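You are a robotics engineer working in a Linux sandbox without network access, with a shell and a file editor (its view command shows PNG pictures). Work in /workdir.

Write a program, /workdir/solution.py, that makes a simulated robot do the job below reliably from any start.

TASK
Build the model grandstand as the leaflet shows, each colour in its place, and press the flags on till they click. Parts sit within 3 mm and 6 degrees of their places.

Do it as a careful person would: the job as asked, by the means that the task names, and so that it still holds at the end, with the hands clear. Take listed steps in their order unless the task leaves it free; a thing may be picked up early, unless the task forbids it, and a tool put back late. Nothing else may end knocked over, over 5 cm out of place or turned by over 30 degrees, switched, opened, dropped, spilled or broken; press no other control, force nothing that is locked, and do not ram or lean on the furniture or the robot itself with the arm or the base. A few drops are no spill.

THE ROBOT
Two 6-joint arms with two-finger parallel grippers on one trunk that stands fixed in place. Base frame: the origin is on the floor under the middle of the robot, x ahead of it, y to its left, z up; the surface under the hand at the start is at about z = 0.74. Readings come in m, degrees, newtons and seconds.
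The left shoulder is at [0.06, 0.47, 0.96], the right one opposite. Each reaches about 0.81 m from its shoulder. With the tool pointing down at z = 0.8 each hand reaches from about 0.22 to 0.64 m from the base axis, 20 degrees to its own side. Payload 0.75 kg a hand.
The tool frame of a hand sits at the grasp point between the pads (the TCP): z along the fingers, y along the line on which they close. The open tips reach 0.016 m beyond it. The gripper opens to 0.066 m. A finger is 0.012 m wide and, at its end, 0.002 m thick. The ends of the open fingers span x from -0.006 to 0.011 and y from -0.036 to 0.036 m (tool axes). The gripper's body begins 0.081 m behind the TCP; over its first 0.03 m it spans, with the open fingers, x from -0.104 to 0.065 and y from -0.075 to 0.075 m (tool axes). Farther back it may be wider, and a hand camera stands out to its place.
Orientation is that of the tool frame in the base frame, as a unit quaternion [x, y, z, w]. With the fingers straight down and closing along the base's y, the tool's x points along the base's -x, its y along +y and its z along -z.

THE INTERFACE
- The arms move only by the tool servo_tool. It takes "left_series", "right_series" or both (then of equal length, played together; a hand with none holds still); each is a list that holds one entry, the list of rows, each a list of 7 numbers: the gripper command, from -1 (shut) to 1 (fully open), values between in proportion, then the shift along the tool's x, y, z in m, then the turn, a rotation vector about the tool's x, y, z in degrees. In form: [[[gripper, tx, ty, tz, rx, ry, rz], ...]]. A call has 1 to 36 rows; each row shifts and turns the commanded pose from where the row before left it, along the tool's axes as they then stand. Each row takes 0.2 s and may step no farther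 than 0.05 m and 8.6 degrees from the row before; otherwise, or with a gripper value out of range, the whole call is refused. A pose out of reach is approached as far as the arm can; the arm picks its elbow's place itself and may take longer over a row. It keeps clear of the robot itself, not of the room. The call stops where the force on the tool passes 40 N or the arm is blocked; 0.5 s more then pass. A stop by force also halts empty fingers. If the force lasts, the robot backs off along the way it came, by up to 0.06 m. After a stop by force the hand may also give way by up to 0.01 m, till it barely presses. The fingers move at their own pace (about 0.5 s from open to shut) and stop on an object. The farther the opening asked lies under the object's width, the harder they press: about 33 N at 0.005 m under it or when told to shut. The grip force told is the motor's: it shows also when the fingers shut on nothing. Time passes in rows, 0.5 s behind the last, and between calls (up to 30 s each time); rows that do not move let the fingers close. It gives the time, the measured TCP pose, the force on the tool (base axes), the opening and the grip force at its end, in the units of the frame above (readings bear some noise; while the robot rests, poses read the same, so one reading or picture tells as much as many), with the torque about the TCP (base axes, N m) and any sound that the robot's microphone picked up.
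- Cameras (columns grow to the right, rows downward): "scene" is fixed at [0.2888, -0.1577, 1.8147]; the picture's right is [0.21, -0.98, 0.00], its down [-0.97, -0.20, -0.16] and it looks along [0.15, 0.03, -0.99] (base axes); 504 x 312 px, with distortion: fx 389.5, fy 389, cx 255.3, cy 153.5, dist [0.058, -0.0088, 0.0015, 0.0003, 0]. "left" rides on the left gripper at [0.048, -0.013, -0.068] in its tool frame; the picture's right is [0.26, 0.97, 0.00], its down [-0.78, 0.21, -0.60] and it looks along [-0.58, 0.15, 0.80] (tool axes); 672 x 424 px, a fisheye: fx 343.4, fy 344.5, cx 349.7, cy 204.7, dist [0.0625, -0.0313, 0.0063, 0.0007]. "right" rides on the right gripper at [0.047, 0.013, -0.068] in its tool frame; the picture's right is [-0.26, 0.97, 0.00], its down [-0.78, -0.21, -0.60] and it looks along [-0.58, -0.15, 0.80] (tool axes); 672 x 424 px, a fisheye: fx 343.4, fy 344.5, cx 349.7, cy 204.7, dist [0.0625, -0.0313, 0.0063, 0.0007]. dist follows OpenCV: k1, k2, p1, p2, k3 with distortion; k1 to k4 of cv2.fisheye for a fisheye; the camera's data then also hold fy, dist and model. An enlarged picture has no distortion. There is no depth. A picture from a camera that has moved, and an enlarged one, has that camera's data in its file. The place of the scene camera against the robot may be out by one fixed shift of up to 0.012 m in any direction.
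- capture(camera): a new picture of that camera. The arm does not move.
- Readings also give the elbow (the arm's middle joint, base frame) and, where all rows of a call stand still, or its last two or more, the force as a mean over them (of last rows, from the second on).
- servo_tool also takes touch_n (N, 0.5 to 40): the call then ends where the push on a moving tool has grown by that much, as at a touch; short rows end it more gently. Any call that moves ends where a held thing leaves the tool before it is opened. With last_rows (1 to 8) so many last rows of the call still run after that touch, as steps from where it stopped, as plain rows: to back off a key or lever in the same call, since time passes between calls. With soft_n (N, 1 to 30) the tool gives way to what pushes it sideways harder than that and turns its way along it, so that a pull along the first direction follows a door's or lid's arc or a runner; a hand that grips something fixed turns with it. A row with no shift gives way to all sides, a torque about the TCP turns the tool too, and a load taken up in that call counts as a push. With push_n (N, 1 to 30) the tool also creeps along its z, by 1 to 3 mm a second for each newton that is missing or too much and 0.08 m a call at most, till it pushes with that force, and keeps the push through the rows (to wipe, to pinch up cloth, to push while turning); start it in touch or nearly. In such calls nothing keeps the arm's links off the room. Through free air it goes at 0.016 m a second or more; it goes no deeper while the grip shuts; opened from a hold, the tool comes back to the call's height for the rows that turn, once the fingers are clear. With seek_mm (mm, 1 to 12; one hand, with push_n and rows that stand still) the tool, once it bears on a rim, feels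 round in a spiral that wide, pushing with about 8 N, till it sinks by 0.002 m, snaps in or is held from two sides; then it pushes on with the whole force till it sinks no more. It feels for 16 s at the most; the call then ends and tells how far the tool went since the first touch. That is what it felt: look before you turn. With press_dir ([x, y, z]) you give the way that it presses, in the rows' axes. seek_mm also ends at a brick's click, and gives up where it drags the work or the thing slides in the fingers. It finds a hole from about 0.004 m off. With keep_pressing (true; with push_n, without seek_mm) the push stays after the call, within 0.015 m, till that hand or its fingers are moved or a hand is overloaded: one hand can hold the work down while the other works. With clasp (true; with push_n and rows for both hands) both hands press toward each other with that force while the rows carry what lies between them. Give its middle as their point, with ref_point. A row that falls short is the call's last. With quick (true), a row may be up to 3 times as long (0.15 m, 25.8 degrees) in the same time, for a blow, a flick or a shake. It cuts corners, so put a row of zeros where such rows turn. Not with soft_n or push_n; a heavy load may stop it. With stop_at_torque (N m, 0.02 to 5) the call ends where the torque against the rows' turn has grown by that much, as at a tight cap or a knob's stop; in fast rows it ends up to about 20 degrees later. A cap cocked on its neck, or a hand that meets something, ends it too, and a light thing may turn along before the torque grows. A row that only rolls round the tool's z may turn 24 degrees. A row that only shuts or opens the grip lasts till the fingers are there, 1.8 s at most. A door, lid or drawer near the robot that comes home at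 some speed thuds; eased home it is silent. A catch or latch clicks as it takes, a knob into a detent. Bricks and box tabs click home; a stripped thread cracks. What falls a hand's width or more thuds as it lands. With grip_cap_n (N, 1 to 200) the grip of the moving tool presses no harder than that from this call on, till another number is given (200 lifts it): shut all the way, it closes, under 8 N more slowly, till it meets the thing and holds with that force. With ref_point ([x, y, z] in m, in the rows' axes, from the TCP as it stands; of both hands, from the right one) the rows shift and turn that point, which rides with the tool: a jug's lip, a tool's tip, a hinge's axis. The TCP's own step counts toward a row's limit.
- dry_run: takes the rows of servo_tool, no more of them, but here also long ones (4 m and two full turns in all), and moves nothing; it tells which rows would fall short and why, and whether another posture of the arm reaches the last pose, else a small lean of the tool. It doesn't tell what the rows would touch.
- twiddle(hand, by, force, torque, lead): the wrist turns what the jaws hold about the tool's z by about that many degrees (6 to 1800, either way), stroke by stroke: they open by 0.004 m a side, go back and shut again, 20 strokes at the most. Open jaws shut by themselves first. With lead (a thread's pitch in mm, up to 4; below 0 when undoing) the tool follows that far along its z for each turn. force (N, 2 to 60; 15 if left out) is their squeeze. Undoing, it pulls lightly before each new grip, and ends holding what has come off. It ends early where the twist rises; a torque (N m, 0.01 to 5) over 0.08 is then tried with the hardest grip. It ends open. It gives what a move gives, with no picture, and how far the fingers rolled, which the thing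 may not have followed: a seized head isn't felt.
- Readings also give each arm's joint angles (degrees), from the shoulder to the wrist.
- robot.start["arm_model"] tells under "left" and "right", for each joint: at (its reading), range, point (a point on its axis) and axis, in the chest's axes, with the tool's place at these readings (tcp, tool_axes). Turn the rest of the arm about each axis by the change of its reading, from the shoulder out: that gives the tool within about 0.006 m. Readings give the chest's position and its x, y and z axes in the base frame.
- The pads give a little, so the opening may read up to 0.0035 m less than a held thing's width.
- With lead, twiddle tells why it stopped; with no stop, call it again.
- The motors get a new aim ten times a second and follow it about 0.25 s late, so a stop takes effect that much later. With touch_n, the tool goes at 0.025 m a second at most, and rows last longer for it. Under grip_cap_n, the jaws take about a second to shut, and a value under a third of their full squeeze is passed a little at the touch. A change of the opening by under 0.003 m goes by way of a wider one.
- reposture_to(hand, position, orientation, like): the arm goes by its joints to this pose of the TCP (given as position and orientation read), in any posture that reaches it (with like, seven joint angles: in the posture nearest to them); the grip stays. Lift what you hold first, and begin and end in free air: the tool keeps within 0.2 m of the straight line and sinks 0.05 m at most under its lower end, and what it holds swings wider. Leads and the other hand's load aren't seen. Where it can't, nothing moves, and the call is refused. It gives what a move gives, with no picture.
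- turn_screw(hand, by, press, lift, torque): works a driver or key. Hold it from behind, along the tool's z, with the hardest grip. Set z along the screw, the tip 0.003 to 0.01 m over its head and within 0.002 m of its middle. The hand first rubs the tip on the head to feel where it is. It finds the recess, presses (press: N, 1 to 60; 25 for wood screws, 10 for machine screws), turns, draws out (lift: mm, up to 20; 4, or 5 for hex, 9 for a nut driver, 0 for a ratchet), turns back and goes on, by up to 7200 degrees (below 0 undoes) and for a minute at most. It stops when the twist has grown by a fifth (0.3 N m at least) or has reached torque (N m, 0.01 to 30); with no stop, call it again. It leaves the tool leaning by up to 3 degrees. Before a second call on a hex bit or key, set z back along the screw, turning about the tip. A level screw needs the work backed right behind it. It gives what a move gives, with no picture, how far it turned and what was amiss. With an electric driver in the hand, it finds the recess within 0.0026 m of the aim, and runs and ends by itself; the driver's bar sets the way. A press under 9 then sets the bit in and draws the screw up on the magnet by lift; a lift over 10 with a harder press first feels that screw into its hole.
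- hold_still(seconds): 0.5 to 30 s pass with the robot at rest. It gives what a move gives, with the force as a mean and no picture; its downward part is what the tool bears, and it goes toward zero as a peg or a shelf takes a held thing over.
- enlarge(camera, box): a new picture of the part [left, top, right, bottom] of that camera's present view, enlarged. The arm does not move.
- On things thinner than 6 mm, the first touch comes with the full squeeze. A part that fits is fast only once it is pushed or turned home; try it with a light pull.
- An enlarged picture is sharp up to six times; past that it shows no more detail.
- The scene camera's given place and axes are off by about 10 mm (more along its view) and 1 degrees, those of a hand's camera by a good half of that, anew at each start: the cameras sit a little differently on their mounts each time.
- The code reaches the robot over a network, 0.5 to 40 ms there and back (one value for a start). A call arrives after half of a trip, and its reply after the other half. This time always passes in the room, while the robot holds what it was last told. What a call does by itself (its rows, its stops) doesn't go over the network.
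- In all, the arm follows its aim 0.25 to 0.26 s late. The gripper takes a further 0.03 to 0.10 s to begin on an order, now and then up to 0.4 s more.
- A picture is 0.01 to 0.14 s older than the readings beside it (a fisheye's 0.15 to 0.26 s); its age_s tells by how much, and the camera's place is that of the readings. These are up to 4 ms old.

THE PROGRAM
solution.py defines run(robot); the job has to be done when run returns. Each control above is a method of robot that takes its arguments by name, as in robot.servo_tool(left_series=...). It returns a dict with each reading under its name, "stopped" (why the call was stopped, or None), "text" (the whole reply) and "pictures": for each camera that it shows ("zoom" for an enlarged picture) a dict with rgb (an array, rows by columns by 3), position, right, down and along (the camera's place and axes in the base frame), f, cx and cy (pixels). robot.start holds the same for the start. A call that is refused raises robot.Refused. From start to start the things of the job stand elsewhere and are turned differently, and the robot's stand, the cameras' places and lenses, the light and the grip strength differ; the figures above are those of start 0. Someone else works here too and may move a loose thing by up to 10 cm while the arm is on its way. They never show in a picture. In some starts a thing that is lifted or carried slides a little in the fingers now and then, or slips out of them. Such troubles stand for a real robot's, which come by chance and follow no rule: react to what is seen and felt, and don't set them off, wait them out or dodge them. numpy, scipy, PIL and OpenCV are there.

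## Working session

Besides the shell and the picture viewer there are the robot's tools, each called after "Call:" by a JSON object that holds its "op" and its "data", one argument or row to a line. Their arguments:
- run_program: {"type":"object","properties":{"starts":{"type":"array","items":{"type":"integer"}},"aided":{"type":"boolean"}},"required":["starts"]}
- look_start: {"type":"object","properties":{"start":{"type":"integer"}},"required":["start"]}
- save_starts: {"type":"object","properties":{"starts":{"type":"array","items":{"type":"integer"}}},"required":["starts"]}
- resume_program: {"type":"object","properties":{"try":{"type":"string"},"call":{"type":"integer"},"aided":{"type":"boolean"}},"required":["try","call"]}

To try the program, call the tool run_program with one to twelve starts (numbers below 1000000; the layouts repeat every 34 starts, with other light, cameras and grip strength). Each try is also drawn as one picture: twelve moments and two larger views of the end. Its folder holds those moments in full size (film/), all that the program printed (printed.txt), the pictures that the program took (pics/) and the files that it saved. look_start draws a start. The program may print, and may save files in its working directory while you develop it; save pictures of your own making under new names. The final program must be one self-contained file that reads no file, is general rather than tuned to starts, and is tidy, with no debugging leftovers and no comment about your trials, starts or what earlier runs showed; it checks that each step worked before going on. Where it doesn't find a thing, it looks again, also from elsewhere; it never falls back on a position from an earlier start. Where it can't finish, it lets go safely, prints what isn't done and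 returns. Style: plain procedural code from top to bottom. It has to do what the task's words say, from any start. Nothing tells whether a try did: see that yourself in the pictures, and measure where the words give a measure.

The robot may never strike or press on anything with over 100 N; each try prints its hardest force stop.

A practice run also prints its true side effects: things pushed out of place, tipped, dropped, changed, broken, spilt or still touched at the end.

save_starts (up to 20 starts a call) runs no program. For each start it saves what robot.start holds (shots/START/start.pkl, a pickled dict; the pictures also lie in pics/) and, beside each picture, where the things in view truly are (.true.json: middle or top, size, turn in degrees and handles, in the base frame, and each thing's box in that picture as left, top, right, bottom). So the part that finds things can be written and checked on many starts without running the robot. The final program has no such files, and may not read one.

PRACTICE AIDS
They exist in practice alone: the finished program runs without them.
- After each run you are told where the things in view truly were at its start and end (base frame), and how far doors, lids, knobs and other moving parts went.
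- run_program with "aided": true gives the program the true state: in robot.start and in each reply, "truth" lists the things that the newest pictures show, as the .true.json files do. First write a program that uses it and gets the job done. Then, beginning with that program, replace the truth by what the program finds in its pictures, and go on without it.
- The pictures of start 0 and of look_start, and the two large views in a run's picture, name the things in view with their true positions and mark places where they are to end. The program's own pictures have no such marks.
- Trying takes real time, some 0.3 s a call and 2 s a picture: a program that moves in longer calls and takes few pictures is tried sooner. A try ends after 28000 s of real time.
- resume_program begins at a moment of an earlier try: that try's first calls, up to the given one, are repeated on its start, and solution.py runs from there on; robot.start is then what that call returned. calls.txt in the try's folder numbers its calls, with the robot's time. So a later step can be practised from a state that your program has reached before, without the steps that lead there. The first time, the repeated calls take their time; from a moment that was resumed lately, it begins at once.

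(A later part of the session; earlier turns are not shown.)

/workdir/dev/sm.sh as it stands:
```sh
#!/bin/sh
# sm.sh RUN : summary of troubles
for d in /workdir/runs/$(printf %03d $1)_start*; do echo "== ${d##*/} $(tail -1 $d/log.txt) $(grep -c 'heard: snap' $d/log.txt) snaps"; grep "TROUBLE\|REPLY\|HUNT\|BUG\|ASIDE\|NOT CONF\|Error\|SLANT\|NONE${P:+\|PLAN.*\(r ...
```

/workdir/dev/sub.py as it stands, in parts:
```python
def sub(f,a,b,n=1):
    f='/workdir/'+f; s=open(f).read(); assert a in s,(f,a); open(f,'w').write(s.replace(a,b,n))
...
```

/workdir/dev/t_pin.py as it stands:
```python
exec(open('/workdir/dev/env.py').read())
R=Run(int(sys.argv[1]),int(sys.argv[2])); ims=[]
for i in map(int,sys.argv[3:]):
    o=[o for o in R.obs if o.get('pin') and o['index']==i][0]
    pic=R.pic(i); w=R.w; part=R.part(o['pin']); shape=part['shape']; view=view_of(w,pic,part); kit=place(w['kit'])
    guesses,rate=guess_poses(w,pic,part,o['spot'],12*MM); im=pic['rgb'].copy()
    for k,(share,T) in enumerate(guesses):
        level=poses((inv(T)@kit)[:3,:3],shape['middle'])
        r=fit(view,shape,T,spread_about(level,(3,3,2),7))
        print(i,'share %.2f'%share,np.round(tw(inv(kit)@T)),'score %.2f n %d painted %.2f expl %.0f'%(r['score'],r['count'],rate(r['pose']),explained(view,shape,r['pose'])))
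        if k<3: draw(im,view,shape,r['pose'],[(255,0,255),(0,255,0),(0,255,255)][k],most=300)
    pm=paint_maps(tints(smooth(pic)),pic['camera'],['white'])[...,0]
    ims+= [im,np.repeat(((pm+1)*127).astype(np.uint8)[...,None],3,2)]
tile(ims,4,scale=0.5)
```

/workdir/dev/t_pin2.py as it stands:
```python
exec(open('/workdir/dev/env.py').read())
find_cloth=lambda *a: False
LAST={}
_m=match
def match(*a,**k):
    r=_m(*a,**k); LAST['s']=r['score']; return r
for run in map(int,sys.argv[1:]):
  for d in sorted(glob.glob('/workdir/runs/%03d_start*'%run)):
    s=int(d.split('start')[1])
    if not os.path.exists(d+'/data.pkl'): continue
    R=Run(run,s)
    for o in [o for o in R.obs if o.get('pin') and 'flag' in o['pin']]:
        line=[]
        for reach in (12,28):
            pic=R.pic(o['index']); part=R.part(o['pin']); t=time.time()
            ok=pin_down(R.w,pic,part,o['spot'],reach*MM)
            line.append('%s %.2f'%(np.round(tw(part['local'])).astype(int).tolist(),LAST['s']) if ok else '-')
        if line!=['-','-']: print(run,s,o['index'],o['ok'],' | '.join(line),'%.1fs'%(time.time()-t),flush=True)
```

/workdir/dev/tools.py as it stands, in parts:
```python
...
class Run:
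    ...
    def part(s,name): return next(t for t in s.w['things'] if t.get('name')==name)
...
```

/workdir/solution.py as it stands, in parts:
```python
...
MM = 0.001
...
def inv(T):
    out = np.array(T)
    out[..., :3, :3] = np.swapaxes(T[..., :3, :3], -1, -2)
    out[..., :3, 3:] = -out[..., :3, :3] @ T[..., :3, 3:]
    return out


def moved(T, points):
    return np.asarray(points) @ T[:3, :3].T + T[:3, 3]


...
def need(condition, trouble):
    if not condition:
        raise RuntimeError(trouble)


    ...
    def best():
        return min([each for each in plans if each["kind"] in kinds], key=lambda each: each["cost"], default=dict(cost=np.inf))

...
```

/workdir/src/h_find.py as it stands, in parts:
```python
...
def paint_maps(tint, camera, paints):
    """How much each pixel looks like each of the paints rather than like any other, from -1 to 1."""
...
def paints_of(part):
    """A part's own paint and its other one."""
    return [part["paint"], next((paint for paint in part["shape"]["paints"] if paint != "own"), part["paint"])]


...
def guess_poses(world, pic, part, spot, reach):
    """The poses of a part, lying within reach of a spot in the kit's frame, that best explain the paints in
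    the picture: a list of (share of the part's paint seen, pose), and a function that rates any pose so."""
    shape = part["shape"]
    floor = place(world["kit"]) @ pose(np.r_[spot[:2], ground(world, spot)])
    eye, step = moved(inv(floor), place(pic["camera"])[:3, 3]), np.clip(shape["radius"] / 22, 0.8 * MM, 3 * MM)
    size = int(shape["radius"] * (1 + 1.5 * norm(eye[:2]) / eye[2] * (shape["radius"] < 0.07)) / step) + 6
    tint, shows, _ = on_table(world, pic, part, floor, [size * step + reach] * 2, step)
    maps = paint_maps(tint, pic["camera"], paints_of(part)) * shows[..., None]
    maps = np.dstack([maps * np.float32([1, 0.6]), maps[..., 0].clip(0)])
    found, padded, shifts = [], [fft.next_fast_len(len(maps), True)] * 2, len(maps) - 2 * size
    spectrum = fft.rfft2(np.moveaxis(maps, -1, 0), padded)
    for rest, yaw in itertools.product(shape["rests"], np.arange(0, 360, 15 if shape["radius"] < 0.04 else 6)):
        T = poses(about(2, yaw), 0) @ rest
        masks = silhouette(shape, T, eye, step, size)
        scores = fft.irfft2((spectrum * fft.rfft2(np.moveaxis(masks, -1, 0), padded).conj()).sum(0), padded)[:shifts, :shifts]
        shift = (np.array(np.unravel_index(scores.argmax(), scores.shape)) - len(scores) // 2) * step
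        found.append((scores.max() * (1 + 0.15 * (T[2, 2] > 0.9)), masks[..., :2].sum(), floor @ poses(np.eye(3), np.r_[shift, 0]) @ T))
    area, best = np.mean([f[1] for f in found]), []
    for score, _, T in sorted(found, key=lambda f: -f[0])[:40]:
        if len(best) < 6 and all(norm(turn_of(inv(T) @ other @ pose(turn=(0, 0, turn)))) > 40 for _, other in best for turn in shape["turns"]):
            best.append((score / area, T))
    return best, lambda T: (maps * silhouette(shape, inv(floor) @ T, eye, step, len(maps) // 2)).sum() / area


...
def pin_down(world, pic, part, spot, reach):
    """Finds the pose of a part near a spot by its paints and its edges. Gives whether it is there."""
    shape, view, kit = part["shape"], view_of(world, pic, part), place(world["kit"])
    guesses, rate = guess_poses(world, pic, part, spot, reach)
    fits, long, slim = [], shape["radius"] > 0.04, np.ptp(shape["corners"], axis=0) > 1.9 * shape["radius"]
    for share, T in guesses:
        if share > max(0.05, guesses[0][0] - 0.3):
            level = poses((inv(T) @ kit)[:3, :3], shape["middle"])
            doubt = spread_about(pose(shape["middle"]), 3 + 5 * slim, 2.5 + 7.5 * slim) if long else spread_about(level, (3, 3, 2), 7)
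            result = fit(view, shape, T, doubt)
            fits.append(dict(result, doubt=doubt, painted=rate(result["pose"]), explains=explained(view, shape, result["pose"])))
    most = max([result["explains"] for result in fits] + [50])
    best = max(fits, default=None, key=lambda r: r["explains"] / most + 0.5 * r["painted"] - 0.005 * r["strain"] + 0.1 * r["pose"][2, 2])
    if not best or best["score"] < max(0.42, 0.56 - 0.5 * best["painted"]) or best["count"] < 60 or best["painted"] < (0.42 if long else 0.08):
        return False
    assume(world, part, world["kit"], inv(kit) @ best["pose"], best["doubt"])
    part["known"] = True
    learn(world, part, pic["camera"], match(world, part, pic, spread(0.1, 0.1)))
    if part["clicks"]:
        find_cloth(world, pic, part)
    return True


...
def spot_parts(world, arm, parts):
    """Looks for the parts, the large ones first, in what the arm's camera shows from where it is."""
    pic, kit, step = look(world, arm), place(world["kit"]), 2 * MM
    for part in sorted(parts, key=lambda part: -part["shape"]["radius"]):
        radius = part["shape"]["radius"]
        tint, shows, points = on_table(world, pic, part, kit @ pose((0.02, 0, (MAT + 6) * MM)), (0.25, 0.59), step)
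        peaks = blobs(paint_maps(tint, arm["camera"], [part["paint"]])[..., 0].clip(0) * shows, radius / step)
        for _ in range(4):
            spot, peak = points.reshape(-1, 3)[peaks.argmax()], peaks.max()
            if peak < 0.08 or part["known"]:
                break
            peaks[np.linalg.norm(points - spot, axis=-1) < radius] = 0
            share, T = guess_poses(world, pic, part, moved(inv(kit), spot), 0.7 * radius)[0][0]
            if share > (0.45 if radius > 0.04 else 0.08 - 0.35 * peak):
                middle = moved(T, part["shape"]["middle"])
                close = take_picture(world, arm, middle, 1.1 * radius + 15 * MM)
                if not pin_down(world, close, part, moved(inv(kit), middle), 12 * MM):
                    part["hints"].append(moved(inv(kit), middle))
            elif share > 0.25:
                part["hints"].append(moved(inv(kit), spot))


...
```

```bash
cd /workdir && cp -r src /tmp/src_pre029 && python - <<'EOF'
exec(open('/workdir/dev/sub.py').read())
sub('src/h_find.py','''    maps = paint_maps(tint, pic["camera"], paints_of(part)) * shows[..., None]
''','''    maps = paint_maps(tint, pic["camera"], paints_of(part)) * shows[..., None]
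    if part["clicks"]:  # fills in the black squares of a flag's cloth
        maps = cv2.morphologyEx(maps, cv2.MORPH_CLOSE, np.ones((5, 5), np.uint8))
''')
EOF
(timeout 570 python dev/t_pin2.py 27 > /tmp/a.txt &) ; timeout 570 python dev/t_pin2.py 26 > /tmp/b.txt; sleep 45; cat /tmp/a.txt /tmp/b.txt;  python dev/t_pin.py 27 40 68 80 953
```

```text
27 34 33 True [-120, -189, -17, 0, 0, -111] 0.90 | [-120, -189, -17, 0, 0, -111] 0.90 0.8s
27 34 34 True [-195, -167, -17, 0, 0, 46] 0.90 | [-195, -167, -17, 0, 0, 46] 0.90 0.5s
27 35 32 True [-117, 338, -12, -87, -59, 79] 0.46 | [-117, 331, -8, -97, -49, 78] 0.48 0.8s
27 35 33 False - | [-118, 180, -13, 126, 0, -128] 0.53 0.5s
27 35 45 True [161, -407, -17, -30, 92, 27] 0.80 | [161, -407, -17, -30, 92, 27] 0.80 1.1s
27 35 723 True [-152, -487, -24, 0, 0, 84] 0.87 | [-152, -487, -24, 0, 0, 84] 0.87 0.3s
27 37 33 True [-113, -483, -24, -1, 0, 15] 0.79 | [-113, -483, -23, -1, 0, 16] 0.80 0.9s
27 37 44 True [-164, -524, -24, 0, 0, 129] 0.83 | [-164, -524, -24, 0, 0, 129] 0.83 0.2s
27 38 34 True [-144, -275, -18, 0, 0, 117] 0.89 | [-144, -275, -18, 0, 0, 117] 0.89 0.5s
27 38 35 False [-155, -6, -18, 0, 0, -16] 0.67 | [-155, -7, -18, 0, 0, 154] 0.85 0.3s
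27 38 49 True [-154, -6, -18, 0, 0, 135] 0.63 | [-154, -6, -18, 0, 0, 135] 0.64 0.4s
27 40 57 True [-24, -165, -18, 0, 0, -93] 0.86 | [-24, -165, -18, 0, 0, -93] 0.86 0.7s
27 40 68 False - | [194, -458, -23, 0, 0, -164] 0.71 0.5s
27 40 953 False - | [194, -458, -23, 0, 0, -164] 0.77 0.8s
27 41 33 True [-188, -425, -19, 0, 0, -176] 0.70 | [-188, -425, -18, 0, 0, -19] 0.82 0.5s
27 41 34 False [-125, -441, -22, 0, 0, -35] 0.82 | [-125, -441, -23, 0, 0, -35] 0.82 0.2s
27 41 48 True [-124, -441, -25, 0, 0, -35] 0.82 | [-124, -441, -25, 0, 0, -35] 0.82 0.2s
27 42 45 True [120, -482, -24, 0, 0, -154] 0.77 | [120, -482, -24, 0, 0, -154] 0.77 0.3s
27 42 46 True [58, -478, -24, 0, 0, 78] 0.81 | [58, -478, -24, 0, 0, 78] 0.80 0.2s
27 45 37 True [-153, -261, -17, 0, 0, 123] 0.87 | [-153, -261, -17, 0, 0, 123] 0.87 0.2s
27 45 54 False - | [5, -494, -24, 0, 0, 75] 0.82 0.3s
27 45 55 True [5, -494, -24, 0, 0, 75] 0.81 | [5, -494, -24, 0, 0, 75] 0.81 0.2s
27 47 33 True [-6, -172, -17, 0, 0, -174] 0.90 | [-6, -172, -17, 0, 0, -174] 0.90 0.2s
27 47 34 True [-210, -296, -24, 0, 0, 42] 0.83 | [-210, -296, -24, 0, 0, 42] 0.83 0.5s
26 1 37 False [-146, -581, -13, -79, 77, 58] 0.51 | [-146, -581, -14, -79, 77, 58] 0.50 0.7s
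26 1 41 False [-147, -581, -13, -79, 76, 58] 0.51 | [-150, -581, -13, -74, 82, 59] 0.46 0.9s
26 1 57 False [161, -407, -17, -30, 92, 27] 0.82 | [161, -407, -17, -30, 92, 27] 0.82 1.2s
26 1 58 False [161, -407, -17, -30, 92, 27] 0.82 | [161, -407, -17, -30, 92, 27] 0.82 0.6s
26 1 59 True [-152, -488, -25, 0, 0, 84] 0.85 | [-152, -488, -25, 0, 0, 84] 0.85 0.3s
26 1 60 False [161, -407, -17, -30, 92, 27] 0.82 | [159, -406, -14, -29, 93, 32] 0.61 1.1s
26 1 61 False [162, -407, -17, -30, 92, 27] 0.82 | [162, -407, -17, -30, 92, 27] 0.81 1.1s
26 1 64 True [160, -407, -17, -30, 93, 27] 0.84 | [160, -407, -17, -30, 93, 27] 0.84 0.3s
26 10 33 True [-120, -383, -17, 0, 0, 167] 0.82 | [-120, -383, -17, 0, 0, 167] 0.82 0.5s
26 10 45 True [-45, -254, -17, 0, 0, 4] 0.85 | [-45, -254, -17, 0, 0, 4] 0.85 0.8s
26 12 34 True [-114, -394, -17, 0, 0, -33] 0.86 | [-114, -394, -17, 0, 0, -33] 0.86 0.4s
26 12 35 True [-97, -115, -18, 0, 0, -45] 0.87 | [-97, -115, -18, 0, 0, -45] 0.87 0.3s
26 15 33 True [-110, -183, -17, 0, 0, -49] 0.86 | [-110, -183, -17, 0, 0, -49] 0.86 0.4s
26 15 34 True [-204, -326, -24, 0, 0, -136] 0.81 | [-204, -326, -24, 0, 0, -136] 0.81 0.3s
26 16 34 True [-83, -483, -23, 0, 0, 29] 0.76 | [-83, -483, -23, 0, 0, 29] 0.76 0.5s
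26 16 44 False - | [218, -335, -24, 0, 0, 137] 0.76 0.3s
26 16 45 True [218, -335, -24, 0, 0, 137] 0.76 | [218, -335, -24, 0, 0, 137] 0.76 0.5s
26 18 37 True [-205, -182, -24, 0, 0, 35] 0.90 | [-205, -182, -24, 0, 0, 35] 0.90 0.2s
26 18 56 True [112, -463, -23, 0, 0, -49] 0.83 | [112, -463, -23, 0, 0, -49] 0.83 0.2s
26 19 35 True [-114, -397, -17, 0, 0, -123] 0.87 | [-114, -397, -17, 0, 0, -123] 0.87 0.4s
26 19 54 True [-127, -500, -24, 0, 0, 40] 0.77 | [-127, -500, -24, 0, 0, 40] 0.77 0.3s
26 8 45 True [59, -478, -25, 0, 0, 78] 0.80 | [59, -478, -25, 0, 0, 78] 0.80 0.3s
26 8 46 True [121, -482, -25, 0, 0, -154] 0.72 | [121, -482, -25, 0, 0, -154] 0.72 0.5s
68 share 0.14 [ 195. -462.  -18.   30.  -72. -118.] score 0.16 n 190 painted -0.05 expl -354
68 share 0.12 [ 196. -463.  -16.  -87.  -50.   45.] score 0.16 n 136 painted 0.11 expl -277
68 share 0.11 [ 198. -460.  -16. -135.    0.  119.] score 0.12 n 181 painted 0.06 expl -431
68 share 0.09 [ 151. -446.  -16.  -66.   86.  -76.] score 0.29 n 184 painted 0.06 expl -72
68 share 0.08 [ 195. -464.  -16.  -38.  -91.  -34.] score 0.26 n 200 painted -0.16 expl -288
68 share 0.06 [ 158. -435.  -18.   57.   33.   54.] score 0.20 n 190 painted -0.00 expl -239
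80 share 0.08 [ 193. -457.  -18.   49.   49.   80.] score 0.30 n 105 painted 0.04 expl 6
80 share 0.07 [ 242. -432.  -18.   57.  -33.  -54.] score 0.28 n 107 painted 0.02 expl -60
80 share 0.07 [ 205. -457.  -24.   -0.    0.   90.] score 0.67 n 161 painted 0.00 expl 754
80 share 0.06 [ 198. -457.  -16.  -74.   74.  -66.] score 0.48 n 157 painted 0.05 expl 371
80 share 0.05 [ 239. -434.  -16.  -56.  -97.   86.] score 0.30 n 124 painted -0.11 expl -95
80 share 0.05 [ 198. -457.  -16.  -13.   96.   11.] score 0.18 n 202 painted 0.03 expl -440
953 share 0.09 [ 226. -491.  -18.   30.  -72. -118.] score 0.24 n 157 painted -0.16 expl -212
953 share 0.09 [ 228. -491.  -16.  -91.  -38.   34.] score 0.27 n 192 painted 0.02 expl -202
953 share 0.05 [ 193. -459.  -16.  -56.   97.  -86.] score 0.23 n 176 painted -0.01 expl -121
953 share 0.04 [ 195. -458.  -16.   25.   94.  -22.] score 0.23 n 193 painted -0.04 expl -200
953 share 0.04 [ 193. -458.  -18.   57.   33.   54.] score 0.30 n 172 painted -0.10 expl 20
953 share 0.02 [ 197. -454.  -16.   97.  -56.   86.] score 0.19 n 172 painted -0.57 expl -336
```

```bash
cd /workdir && python - <<'EOF'
exec(open('/workdir/dev/sub.py').read())
sub('src/h_find.py','''    if part["clicks"]:  # fills in the black squares of a flag's cloth
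''','''    if "flag" in part["name"]:  # the black squares of its cloth count as white
''')
sub('src/h_find.py','''    if not best or best["score"] < max(0.42, 0.56 - 0.5 * best["painted"]) or best["count"] < 60 or best["painted"] < (0.42 if long else 0.08):
        return False''','''    if not best or best["count"] < 60 or best["painted"] < (0.42 if long else 0.08):
        return False
    if best["score"] < (0.6 if "flag" in part["name"] else max(0.42, 0.56 - 0.5 * best["painted"])):
        return False''')
sub('src/h_find.py','''    if part["clicks"]:
        find_cloth''','''    if "flag" in part["name"]:
        find_cloth''')
sub('src/h_find.py','''moved(inv(kit), middle), 12 * MM):''','''moved(inv(kit), middle), (28 if "flag" in part["name"] else 12) * MM):''')
sub('src/j_job.py','''    if part["clicks"]:
        need(not find_cloth''','''    if "flag" in part["name"]:
        need(not find_cloth''')
EOF
./mk.sh dev && grep -c "def experiment" solution.py
```

```text
2598 solution.py
0
```

Call:
{"op": "run_program", "data": {
  "starts": [47,48,41,37,36,39,43,44,46,50]
}}

```text
start 47: the program ran to its end; ended at 1667 s after 935 calls; force stops 0; side effects: none; picture: runs/029_start47/film.png
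truly, at the start (base frame, m): stepped frame middle [0.595, -0.255, 0.78], turned -90.0 degrees; stepped frame middle [0.595, -0.307, 0.78], turned -90.0 degrees; stepped frame middle [0.595, -0.359, 0.78], turned -90.0 degrees; seat row middle [0.416, 0.205, 0.755], turned -90.0 degrees; spectator figure middle [0.333, -0.337, 0.76], turned 33.0 degrees; seat row middle [0.347, -0.055, 0.755], turned -89.0 degrees; spectator figure middle [0.403, -0.191, 0.76], turned -72.0 degrees; seat row middle [0.47, 0.205, 0.755], turned -90.0 degrees; spectator figure middle [0.676, -0.404, 0.747], turned 116.0 degrees; wall panel middle [0.5, -0.365, 0.796], turned -90.0 degrees; advert board middle [0.438, -0.43, 0.762], turned -90.0 degrees; advert board middle [0.438, -0.295, 0.762], turned -90.0 degrees; roof post middle [0.565, -0.42, 0.806], turned -90.0 degrees; roof post middle [0.565, -0.472, 0.806], turned -90.0 degrees; roof post middle [0.62, -0.42, 0.806], turned -90.0 degrees; roof post middle [0.62, -0.472, 0.806], turned -90.0 degrees
truly, at the end (base frame, m): stepped frame middle [0.52, 0.005, 0.786], turned -90.0 degrees; stepped frame middle [0.519, -0.075, 0.786], turned -90.0 degrees; seat row middle [0.494, -0.075, 0.789], turned -91.0 degrees; spectator figure middle [0.49, -0.116, 0.803], turned -91.0 degrees; seat row middle [0.519, -0.075, 0.806], turned -91.0 degrees; spectator figure middle [0.517, -0.035, 0.82], turned -91.0 degrees; seat row middle [0.545, -0.076, 0.823], turned -91.0 degrees; wall panel middle [0.572, -0.076, 0.802], turned -90.0 degrees; advert board middle [0.467, -0.024, 0.768], turned -90.0 degrees; advert board middle [0.466, -0.126, 0.768], turned -90.0 degrees; roof post middle [0.573, 0.037, 0.812], turned 89.0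 degrees; roof post middle [0.467, 0.038, 0.812], turned -1.0 degrees; roof post middle [0.465, -0.188, 0.812], turned -91.0 degrees; grandstand roof middle [0.519, -0.075, 0.877], turned -90.0 degrees; chequered flag middle [0.52, -0.004, 0.895], turned -91.0 degrees; chequered flag middle [0.519, -0.166, 0.895], turned -90.0 degrees
no hand can bring the orange figure to its place
the right flag doesn't sit right

start 48: the program ran to its end; ended at 1388 s after 844 calls; force stops 0; side effects: none; picture: runs/029_start48/film.png
truly, at the start (base frame, m): stepped frame middle [0.595, -0.205, 0.78], turned -90.0 degrees; stepped frame middle [0.595, -0.257, 0.78], turned -90.0 degrees; stepped frame middle [0.595, -0.309, 0.78], turned -90.0 degrees; seat row middle [0.417, 0.222, 0.755], turned -87.0 degrees; spectator figure middle [0.307, -0.239, 0.754], turned -69.0 degrees; seat row middle [0.362, 0.255, 0.755], turned -90.0 degrees; spectator figure middle [0.342, -0.519, 0.754], turned 115.0 degrees; seat row middle [0.47, 0.255, 0.755], turned -90.0 degrees; spectator figure middle [0.665, -0.406, 0.757], turned 124.0 degrees; wall panel middle [0.5, -0.315, 0.796], turned -90.0 degrees; advert board middle [0.438, -0.38, 0.762], turned -90.0 degrees; advert board middle [0.438, -0.245, 0.762], turned -90.0 degrees; roof post middle [0.565, -0.37, 0.806], turned -90.0 degrees; roof post middle [0.565, -0.422, 0.806], turned -90.0 degrees; roof post middle [0.62, -0.37, 0.806], turned -90.0 degrees; roof post middle [0.62, -0.422, 0.806], turned -90.0 degrees
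truly, at the end (base frame, m): stepped frame middle [0.52, -0.105, 0.786], turned -90.0 degrees; stepped frame middle [0.52, -0.025, 0.786], turned -90.0 degrees; stepped frame middle [0.52, 0.055, 0.786], turned -90.0 degrees; seat row middle [0.495, -0.024, 0.789], turned -90.0 degrees; spectator figure middle [0.491, -0.064, 0.803], turned -90.0 degrees; seat row middle [0.521, -0.024, 0.806], turned -90.0 degrees; spectator figure middle [0.518, 0.016, 0.82], turned -90.0 degrees; seat row middle [0.546, -0.025, 0.823], turned -90.0 degrees; spectator figure middle [0.543, -0.045, 0.837], turned -90.0 degrees; wall panel middle [0.573, -0.025, 0.802], turned -90.0 degrees; advert board middle [0.467, 0.027, 0.768], turned -90.0 degrees; advert board middle [0.467, -0.075, 0.768], turned -90.0 degrees; roof post middle [0.573, 0.088, 0.812], turned -90.0 degrees; roof post middle [0.573, -0.138, 0.812], turned 0.0 degrees; roof post middle [0.467, 0.088, 0.812], turned -90.0 degrees; roof post middle [0.467, -0.138, 0.812], turned -90.0 degrees
no hand can bring the orange figure to its place

start 41: the program ran to its end; ended at 1311 s after 819 calls; force stops 0; side effects: none; picture: runs/029_start41/film.png
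truly, at the start (base frame, m): stepped frame middle [0.545, -0.205, 0.78], turned -90.0 degrees; stepped frame middle [0.545, -0.257, 0.78], turned -90.0 degrees; stepped frame middle [0.545, -0.309, 0.78], turned -90.0 degrees; seat row middle [0.366, 0.255, 0.755], turned -90.0 degrees; spectator figure middle [0.543, -0.359, 0.76], turned -3.0 degrees; seat row middle [0.301, 0.296, 0.755], turned -85.0 degrees; spectator figure middle [0.281, -0.056, 0.76], turned 43.0 degrees; seat row middle [0.42, 0.255, 0.755], turned -90.0 degrees; spectator figure middle [0.265, -0.257, 0.757], turned -82.0 degrees; wall panel middle [0.45, -0.315, 0.796], turned -90.0 degrees; advert board middle [0.388, -0.38, 0.762], turned -90.0 degrees; advert board middle [0.388, -0.245, 0.762], turned -90.0 degrees; roof post middle [0.515, -0.37, 0.806], turned -90.0 degrees; roof post middle [0.515, -0.422, 0.806], turned -90.0 degrees; roof post middle [0.57, -0.37, 0.806], turned -90.0 degrees; roof post middle [0.57, -0.422, 0.806], turned -90.0 degrees
truly, at the end (base frame, m): stepped frame middle [0.47, 0.056, 0.786], turned -90.0 degrees; stepped frame middle [0.47, -0.024, 0.786], turned -90.0 degrees; stepped frame middle [0.47, -0.104, 0.786], turned -90.0 degrees; seat row middle [0.444, -0.024, 0.789], turned -90.0 degrees; spectator figure middle [0.442, -0.064, 0.803], turned -90.0 degrees; seat row middle [0.47, -0.024, 0.806], turned -90.0 degrees; spectator figure middle [0.467, 0.016, 0.82], turned -91.0 degrees; seat row middle [0.496, -0.024, 0.823], turned -90.0 degrees; spectator figure middle [0.494, -0.044, 0.837], turned -90.0 degrees; wall panel middle [0.523, -0.024, 0.802], turned -90.0 degrees; advert board middle [0.417, 0.027, 0.768], turned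 -90.0 degrees; advert board middle [0.417, -0.076, 0.768], turned -90.0 degrees; roof post middle [0.523, 0.088, 0.812], turned -180.0 degrees; roof post middle [0.523, -0.137, 0.812], turned 0.0 degrees; roof post middle [0.417, 0.088, 0.812], turned 90.0 degrees; roof post middle [0.417, -0.137, 0.812], turned -180.0 degrees

start 37: the program ran to its end; ended at 1445 s after 838 calls; force stops 0; side effects: none; picture: runs/029_start37/film.png
truly, at the start (base frame, m): stepped frame middle [0.545, -0.255, 0.78], turned -90.0 degrees; stepped frame middle [0.545, -0.307, 0.78], turned -90.0 degrees; stepped frame middle [0.545, -0.359, 0.78], turned -90.0 degrees; seat row middle [0.35, 0.23, 0.755], turned 85.0 degrees; spectator figure middle [0.476, -0.562, 0.754], turned 177.0 degrees; seat row middle [0.268, 0.252, 0.753], turned 89.0 degrees; spectator figure middle [0.352, -0.225, 0.76], turned 158.0 degrees; seat row middle [0.42, 0.205, 0.755], turned -90.0 degrees; spectator figure middle [0.284, -0.407, 0.76], turned -29.0 degrees; wall panel middle [0.45, -0.365, 0.796], turned -90.0 degrees; advert board middle [0.388, -0.43, 0.762], turned -90.0 degrees; advert board middle [0.388, -0.295, 0.762], turned -90.0 degrees; roof post middle [0.515, -0.42, 0.806], turned -90.0 degrees; roof post middle [0.515, -0.472, 0.806], turned -90.0 degrees; roof post middle [0.57, -0.42, 0.806], turned -90.0 degrees; roof post middle [0.57, -0.472, 0.806], turned -90.0 degrees
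truly, at the end (base frame, m): stepped frame middle [0.462, 0.0, 0.786], turned -87.0 degrees; stepped frame middle [0.465, -0.08, 0.786], turned -87.0 degrees; stepped frame middle [0.469, -0.159, 0.786], turned -87.0 degrees; seat row middle [0.44, -0.08, 0.789], turned -87.0 degrees; spectator figure middle [0.439, -0.12, 0.803], turned -87.0 degrees; seat row middle [0.466, -0.08, 0.806], turned -87.0 degrees; spectator figure middle [0.461, -0.04, 0.82], turned -88.0 degrees; seat row middle [0.492, -0.078, 0.823], turned -87.0 degrees; spectator figure middle [0.49, -0.098, 0.837], turned -87.0 degrees; wall panel middle [0.518, -0.077, 0.802], turned -87.0 degrees; advert board middle [0.41, -0.031, 0.768], turned -87.0 degrees; advert board middle [0.415, -0.133, 0.768], turned -87.0 degrees; roof post middle [0.513, 0.036, 0.812], turned 93.0 degrees; roof post middle [0.524, -0.19, 0.812], turned 3.0 degrees; roof post middle [0.407, 0.031, 0.812], turned 93.0 degrees; roof post middle [0.418, -0.195, 0.812], turned -177.0 degrees
the yellow board doesn't go in
the right arm has no free way
the left flag stands turned

start 36: the program ran to its end; ended at 1261 s after 793 calls; force stops 0; side effects: none; picture: runs/029_start36/film.png
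truly, at the start (base frame, m): stepped frame middle [0.545, -0.205, 0.78], turned -90.0 degrees; stepped frame middle [0.545, -0.257, 0.78], turned -90.0 degrees; stepped frame middle [0.545, -0.309, 0.78], turned -90.0 degrees; seat row middle [0.366, 0.255, 0.755], turned -90.0 degrees; spectator figure middle [0.379, -0.115, 0.76], turned 93.0 degrees; seat row middle [0.3, 0.153, 0.755], turned 105.0 degrees; spectator figure middle [0.377, -0.001, 0.76], turned -168.0 degrees; seat row middle [0.42, 0.255, 0.755], turned -90.0 degrees; spectator figure middle [0.655, -0.26, 0.754], turned -15.0 degrees; wall panel middle [0.45, -0.315, 0.796], turned -90.0 degrees; advert board middle [0.388, -0.38, 0.762], turned -90.0 degrees; advert board middle [0.388, -0.245, 0.762], turned -90.0 degrees; roof post middle [0.515, -0.37, 0.806], turned -90.0 degrees; roof post middle [0.515, -0.422, 0.806], turned -90.0 degrees; roof post middle [0.57, -0.37, 0.806], turned -90.0 degrees; roof post middle [0.57, -0.422, 0.806], turned -90.0 degrees
truly, at the end (base frame, m): stepped frame middle [0.468, 0.057, 0.786], turned -90.0 degrees; stepped frame middle [0.469, -0.023, 0.786], turned -90.0 degrees; stepped frame middle [0.469, -0.103, 0.786], turned -90.0 degrees; seat row middle [0.443, -0.023, 0.789], turned -90.0 degrees; spectator figure middle [0.439, -0.063, 0.803], turned -90.0 degrees; seat row middle [0.469, -0.024, 0.806], turned -90.0 degrees; spectator figure middle [0.466, 0.016, 0.82], turned -89.0 degrees; seat row middle [0.495, -0.023, 0.823], turned -90.0 degrees; spectator figure middle [0.492, -0.043, 0.837], turned -90.0 degrees; advert board middle [0.415, 0.028, 0.768], turned -90.0 degrees; advert board middle [0.416, -0.074, 0.768],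 turned -90.0 degrees; roof post middle [0.521, 0.089, 0.812], turned -180.0 degrees; roof post middle [0.522, -0.137, 0.812], turned 0.0 degrees; roof post middle [0.415, 0.09, 0.812], turned 91.0 degrees; roof post middle [0.415, -0.136, 0.812], turned -180.0 degrees; grandstand roof middle [0.468, -0.023, 0.877], turned -90.0 degrees

start 39: the program ran to its end; ended at 1637 s after 977 calls; force stops 0; side effects: none; picture: runs/029_start39/film.png
truly, at the start (base frame, m): stepped frame middle [0.545, -0.255, 0.78], turned -90.0 degrees; stepped frame middle [0.545, -0.307, 0.78], turned -90.0 degrees; stepped frame middle [0.545, -0.359, 0.78], turned -90.0 degrees; seat row middle [0.367, 0.11, 0.755], turned 93.0 degrees; spectator figure middle [0.414, -0.313, 0.76], turned 53.0 degrees; seat row middle [0.312, 0.205, 0.755], turned -90.0 degrees; spectator figure middle [0.285, -0.009, 0.76], turned 140.0 degrees; seat row middle [0.42, 0.205, 0.755], turned -90.0 degrees; spectator figure middle [0.284, -0.092, 0.76], turned 26.0 degrees; wall panel middle [0.45, -0.365, 0.796], turned -90.0 degrees; advert board middle [0.388, -0.43, 0.762], turned -90.0 degrees; advert board middle [0.388, -0.295, 0.762], turned -90.0 degrees; roof post middle [0.515, -0.42, 0.806], turned -90.0 degrees; roof post middle [0.515, -0.472, 0.806], turned -90.0 degrees; roof post middle [0.57, -0.42, 0.806], turned -90.0 degrees; roof post middle [0.57, -0.472, 0.806], turned -90.0 degrees
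truly, at the end (base frame, m): stepped frame middle [0.47, 0.005, 0.786], turned -90.0 degrees; stepped frame middle [0.471, -0.075, 0.786], turned -90.0 degrees; stepped frame middle [0.471, -0.155, 0.786], turned -90.0 degrees; seat row middle [0.445, -0.075, 0.789], turned -90.0 degrees; spectator figure middle [0.442, -0.115, 0.803], turned -90.0 degrees; seat row middle [0.471, -0.075, 0.806], turned -90.0 degrees; seat row middle [0.497, -0.075, 0.823], turned -90.0 degrees; spectator figure middle [0.494, -0.095, 0.837], turned -91.0 degrees; wall panel middle [0.523, -0.075, 0.802], turned -90.0 degrees; advert board middle [0.417, -0.024, 0.768], turned -90.0 degrees; advert board middle [0.417, -0.126, 0.768], turned -90.0 degrees; roof post middle [0.523, 0.038, 0.812], turned 90.0 degrees; roof post middle [0.524, -0.188, 0.812], turned 0.0 degrees; roof post middle [0.417, 0.038, 0.812], turned 90.0 degrees; roof post middle [0.417, -0.188, 0.812], turned 180.0 degrees; grandstand roof middle [0.47, -0.075, 0.877], turned -90.0 degrees
not done: the right flag is not in its place

start 43: the program ran to its end; ended at 1392 s after 838 calls; force stops 0; side effects: none; picture: runs/029_start43/film.png
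truly, at the start (base frame, m): stepped frame middle [0.545, -0.255, 0.78], turned -90.0 degrees; stepped frame middle [0.545, -0.307, 0.78], turned -90.0 degrees; stepped frame middle [0.545, -0.359, 0.78], turned -90.0 degrees; seat row middle [0.366, 0.205, 0.755], turned -90.0 degrees; seat row middle [0.3, 0.108, 0.755], turned 92.0 degrees; spectator figure middle [0.289, -0.497, 0.76], turned -10.0 degrees; seat row middle [0.42, 0.205, 0.755], turned -90.0 degrees; spectator figure middle [0.326, -0.425, 0.76], turned 13.0 degrees; wall panel middle [0.45, -0.365, 0.796], turned -90.0 degrees; advert board middle [0.388, -0.43, 0.762], turned -90.0 degrees; advert board middle [0.388, -0.295, 0.762], turned -90.0 degrees; roof post middle [0.515, -0.42, 0.806], turned -90.0 degrees; roof post middle [0.515, -0.472, 0.806], turned -90.0 degrees; roof post middle [0.57, -0.42, 0.806], turned -90.0 degrees; roof post middle [0.57, -0.472, 0.806], turned -90.0 degrees; grandstand roof middle [0.593, 0.23, 0.759], turned -179.0 degrees
truly, at the end (base frame, m): stepped frame middle [0.471, 0.005, 0.786], turned -90.0 degrees; stepped frame middle [0.471, -0.075, 0.786], turned -90.0 degrees; stepped frame middle [0.471, -0.155, 0.786], turned -90.0 degrees; seat row middle [0.445, -0.075, 0.789], turned -90.0 degrees; spectator figure middle [0.443, -0.114, 0.803], turned -90.0 degrees; seat row middle [0.471, -0.075, 0.806], turned -90.0 degrees; spectator figure middle [0.469, -0.034, 0.82], turned -90.0 degrees; seat row middle [0.497, -0.075, 0.823], turned -90.0 degrees; spectator figure middle [0.495, -0.095, 0.837], turned -90.0 degrees; wall panel middle [0.524, -0.075, 0.802], turned -90.0 degrees; advert board middle [0.418, -0.023, 0.768], turned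 -90.0 degrees; advert board middle [0.418, -0.125, 0.768], turned -90.0 degrees; roof post middle [0.524, 0.038, 0.812], turned 90.0 degrees; roof post middle [0.524, -0.188, 0.812], turned 0.0 degrees; roof post middle [0.418, 0.038, 0.812], turned 90.0 degrees; roof post middle [0.418, -0.188, 0.812], turned 0.0 degrees
the right flag doesn't sit right

start 44: the program ran to its end; ended at 1310 s after 794 calls; force stops 0; side effects: none; picture: runs/029_start44/film.png
truly, at the start (base frame, m): stepped frame middle [0.545, -0.205, 0.78], turned -90.0 degrees; stepped frame middle [0.545, -0.257, 0.78], turned -90.0 degrees; stepped frame middle [0.545, -0.309, 0.78], turned -90.0 degrees; seat row middle [0.366, 0.255, 0.755], turned -90.0 degrees; spectator figure middle [0.31, -0.48, 0.749], turned 162.0 degrees; seat row middle [0.303, 0.172, 0.755], turned 79.0 degrees; spectator figure middle [0.483, -0.514, 0.754], turned 64.0 degrees; seat row middle [0.42, 0.255, 0.755], turned -90.0 degrees; spectator figure middle [0.295, -0.067, 0.76], turned -180.0 degrees; wall panel middle [0.45, -0.315, 0.796], turned -90.0 degrees; advert board middle [0.388, -0.38, 0.762], turned -90.0 degrees; advert board middle [0.388, -0.245, 0.762], turned -90.0 degrees; roof post middle [0.515, -0.37, 0.806], turned -90.0 degrees; roof post middle [0.515, -0.422, 0.806], turned -90.0 degrees; roof post middle [0.57, -0.37, 0.806], turned -90.0 degrees; roof post middle [0.57, -0.422, 0.806], turned -90.0 degrees
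truly, at the end (base frame, m): stepped frame middle [0.47, 0.055, 0.786], turned -90.0 degrees; stepped frame middle [0.47, -0.025, 0.786], turned -90.0 degrees; stepped frame middle [0.47, -0.105, 0.786], turned -90.0 degrees; seat row middle [0.445, -0.025, 0.789], turned -90.0 degrees; spectator figure middle [0.442, -0.066, 0.803], turned -90.0 degrees; seat row middle [0.471, -0.025, 0.806], turned -90.0 degrees; spectator figure middle [0.468, 0.014, 0.82], turned -90.0 degrees; seat row middle [0.497, -0.025, 0.823], turned -90.0 degrees; spectator figure middle [0.494, -0.045, 0.837], turned -90.0 degrees; wall panel middle [0.523, -0.025, 0.802], turned -90.0 degrees; advert board middle [0.417, 0.026, 0.768], turned -90.0 degrees; advert board middle [0.417, -0.076, 0.768], turned -90.0 degrees; roof post middle [0.523, 0.088, 0.812], turned -90.0 degrees; roof post middle [0.523, -0.138, 0.812], turned 0.0 degrees; roof post middle [0.417, 0.088, 0.812], turned -90.0 degrees; roof post middle [0.417, -0.138, 0.812], turned -91.0 degrees

start 46: the program ran to its end; ended at 1894 s after 958 calls; force stops 0; side effects: none; picture: runs/029_start46/film.png
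truly, at the start (base frame, m): stepped frame middle [0.545, -0.255, 0.78], turned -90.0 degrees; stepped frame middle [0.545, -0.307, 0.78], turned -90.0 degrees; stepped frame middle [0.545, -0.359, 0.78], turned -90.0 degrees; seat row middle [0.364, 0.278, 0.755], turned 95.0 degrees; spectator figure middle [0.419, -0.545, 0.754], turned 92.0 degrees; seat row middle [0.312, 0.205, 0.755], turned -90.0 degrees; spectator figure middle [0.349, -0.029, 0.76], turned -7.0 degrees; seat row middle [0.422, 0.239, 0.755], turned -86.0 degrees; spectator figure middle [0.276, -0.171, 0.76], turned -50.0 degrees; wall panel middle [0.45, -0.365, 0.796], turned -90.0 degrees; advert board middle [0.388, -0.43, 0.762], turned -90.0 degrees; advert board middle [0.388, -0.295, 0.762], turned -90.0 degrees; roof post middle [0.515, -0.42, 0.806], turned -90.0 degrees; roof post middle [0.515, -0.472, 0.806], turned -90.0 degrees; roof post middle [0.57, -0.42, 0.806], turned -90.0 degrees; roof post middle [0.57, -0.472, 0.806], turned -90.0 degrees
truly, at the end (base frame, m): stepped frame middle [0.376, -0.005, 0.786], turned -79.0 degrees; stepped frame middle [0.392, -0.084, 0.786], turned -79.0 degrees; stepped frame middle [0.408, -0.162, 0.786], turned -79.0 degrees; seat row middle [0.367, -0.089, 0.789], turned -79.0 degrees; spectator figure middle [0.373, -0.129, 0.803], turned -79.0 degrees; seat row middle [0.393, -0.084, 0.806], turned -79.0 degrees; advert board middle [0.33, -0.045, 0.768], turned -79.0 degrees; advert board middle [0.35, -0.145, 0.768], turned -79.0 degrees; roof post middle [0.421, 0.037, 0.812], turned 102.0 degrees; roof post middle [0.466, -0.184, 0.812], turned 11.0 degrees; roof post middle [0.317, 0.016, 0.812], turned 102.0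 degrees; roof post middle [0.363, -0.205, 0.812], turned -169.0 degrees; grandstand roof middle [0.393, -0.084, 0.877], turned -79.0 degrees; chequered flag middle [0.341, -0.206, 0.773], turned -88.0 degrees; chequered flag middle [0.378, -0.015, 0.895], turned -78.0 degrees; grandstand plinth middle [0.392, -0.084, 0.755], turned -79.0 degrees
the back left post has shifted in the fingers
the right arm was stopped: stopped in row 13 (right hand): the held thing left the tool; t
the back left post is not to be seen
no hand can bring the right flag to its place
not done: the right flag is not in its place

start 50: the program ran to its end; ended at 1302 s after 824 calls; force stops 0; side effects: none; picture: runs/029_start50/film.png
truly, at the start (base frame, m): stepped frame middle [0.545, -0.205, 0.78], turned -90.0 degrees; stepped frame middle [0.545, -0.257, 0.78], turned -90.0 degrees; stepped frame middle [0.545, -0.309, 0.78], turned -90.0 degrees; seat row middle [0.331, 0.04, 0.755], turned -87.0 degrees; spectator figure middle [0.634, -0.246, 0.754], turned -153.0 degrees; seat row middle [0.312, 0.3, 0.755], turned -76.0 degrees; spectator figure middle [0.489, -0.543, 0.754], turned -164.0 degrees; seat row middle [0.42, 0.255, 0.755], turned -90.0 degrees; spectator figure middle [0.286, -0.316, 0.76], turned -111.0 degrees; wall panel middle [0.45, -0.315, 0.796], turned -90.0 degrees; advert board middle [0.388, -0.38, 0.762], turned -90.0 degrees; advert board middle [0.388, -0.245, 0.762], turned -90.0 degrees; roof post middle [0.515, -0.37, 0.806], turned -90.0 degrees; roof post middle [0.515, -0.422, 0.806], turned -90.0 degrees; roof post middle [0.57, -0.37, 0.806], turned -90.0 degrees; roof post middle [0.57, -0.422, 0.806],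 turned -90.0 degrees
truly, at the end (base frame, m): stepped frame middle [0.47, 0.055, 0.786], turned -90.0 degrees; stepped frame middle [0.47, -0.025, 0.786], turned -90.0 degrees; stepped frame middle [0.47, -0.105, 0.786], turned -90.0 degrees; seat row middle [0.445, -0.024, 0.789], turned -90.0 degrees; spectator figure middle [0.442, -0.064, 0.803], turned -90.0 degrees; seat row middle [0.471, -0.025, 0.806], turned -90.0 degrees; spectator figure middle [0.468, 0.016, 0.82], turned -90.0 degrees; seat row middle [0.497, -0.025, 0.823], turned -90.0 degrees; spectator figure middle [0.494, -0.044, 0.837], turned -90.0 degrees; wall panel middle [0.523, -0.025, 0.802], turned -90.0 degrees; advert board middle [0.417, 0.026, 0.768], turned -90.0 degrees; advert board middle [0.417, -0.076, 0.768], turned -90.0 degrees; roof post middle [0.523, 0.088, 0.812], turned 90.0 degrees; roof post middle [0.523, -0.138, 0.812], turned 1.0 degrees; roof post middle [0.417, 0.088, 0.812], turned 90.0 degrees; roof post middle [0.417, -0.138, 0.812], turned -90.0 degrees
```

```bash
cd /workdir && N=22 W=150 dev/sm.sh 29
```

```text
== 029_start36  793 1260.9 cpu 151 mem 357 2 snaps
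== 029_start37  838 1444.6 cpu 175 mem 355 2 snaps
 172 264.9 PLAN white row left 17.9 pad [-0.07 -13.7 10.36] w 29.4 tilt 14 az 102 rest [312. -78. 746. 0. -0. -30.] SLANT
 184 294.6 PLAN white row left 5.7 pad [0.11 -13.96 8.49] w 29.4 tilt 14 az 100 rest [312. -24. 746. -0. -0. 0.] SLANT
 450 723.4 TROUBLE the yellow board doesn't go in
 552 908.0 TROUBLE the right arm has no free way
 749 1278.2 TROUBLE the left flag stands turned
== 029_start39  977 1637.3 cpu 400 mem 727 1 snaps
== 029_start41  819 1310.9 cpu 156 mem 355 2 snaps
== 029_start43  838 1391.9 cpu 165 mem 356 2 snaps
 794 1293.7 NOT CONFIRMED right flag
 794 1293.7 TROUBLE the right flag doesn't sit right
 802 1318.7 HUNT right flag True [20.36 -77.07 103.86 0. 0.1 -1.73]
== 029_start44  794 1309.6 cpu 162 mem 358 2 snaps
== 029_start46  958 1894.0 cpu 536 mem 730 1 snaps
 482 766.6 TROUBLE the back left post has shifted in the fingers
 500 819.8 REPLY right stopped in row 13 (right hand): the held thing left the tool; the commanded pose is now the measured one stopped in row 13 (rig
 500 819.8 TROUBLE the right arm was stopped: stopped in row 13 (right hand): the held thing left the tool; the commanded pose is now the measured one
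 523 881.3 HUNT back left post False 
 583 1052.9 HUNT back left post False 
 619 1169.7 TROUBLE the back left post is not to be seen
 679 1366.9 HUNT back left post True [-49.81 115.12 -10.8 -0.64 2.54 -168.28]
 934 1778.4 PLAN right flag NONE
 934 1778.4 PLAN right flag NONE
 934 1778.4 TROUBLE no hand can bring the right flag to its place
 943 1811.9 HUNT right flag True [-129.46 -121.58 -18.02 0.08 -0.06 2.26]
 943 1811.9 TROUBLE no hand can bring the right flag to its place
 950 1843.2 HUNT right flag True [-129.49 -121.65 -18. -0. -0.08 2.19]
 957 1873.3 HUNT right flag True [-129.49 -121.7 -18.01 -0.02 -0.09 2.17]
== 029_start47  935 1667.2 cpu 287 mem 729 2 snaps
 364 582.8 PLAN orange figure NONE
 364 582.8 PLAN orange figure NONE
 364 582.8 PLAN front right post NONE
 364 582.8 TROUBLE no hand can bring the orange figure to its place
 373 635.6 HUNT orange figure True [142.65 -322.77 -16.54 -49.47 93.94 -94.7]
 373 635.6 PLAN front right post NONE
 373 635.6 TROUBLE no hand can bring the orange figure to its place
 654 1119.0 HUNT orange figure True [142.74 -323.19 -16.81 -49.2 93.81 -94.53]
 801 1377.5 PLAN right flag right 11.2 pad [0.04 0.64 12.42] w 15.3 tilt 14 az 95 rest [364. -245. 746. 0. -0. -150.] SLANT
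 813 1404.0 PLAN right flag right 3.9 pad [0.38 -1.44 13.94] w 15.3 tilt 15 az 95 rest [395. -337. 746. -0. -0. 30.] SLANT
 876 1513.1 NOT CONFIRMED right flag
 876 1513.1 TROUBLE the right flag doesn't sit right
 889 1557.5 HUNT right flag True [2.11 -89.72 103.64 0.14 0.3 -0.12]
== 029_start48  844 1387.6 cpu 220 mem 418 2 snaps
 337 507.9 PLAN orange figure NONE
 337 507.9 PLAN orange figure right 11.8 pad [0.51 0.11 16.62] w 17.1 tilt 11 az 31 rest [372. -237. 746. -0. -0. -29.] SLANT
 337 507.9 PLAN orange figure NONE
 337 507.9 PLAN front right post NONE
 337 507.9 TROUBLE no hand can bring the orange figure to its place
 346 562.9 HUNT orange figure True [137.95 -382.96 -19.09 -26.57 8.92 -141.85]
 346 562.9 PLAN front right post NONE
 346 562.9 TROUBLE no hand can bring the orange figure to its place
 647 1048.8 HUNT orange figure True [138.28 -383.12 -19.45 -26.01 7.49 -142.15]
== 029_start50  824 1302.4 cpu 154 mem 355 2 snaps
```

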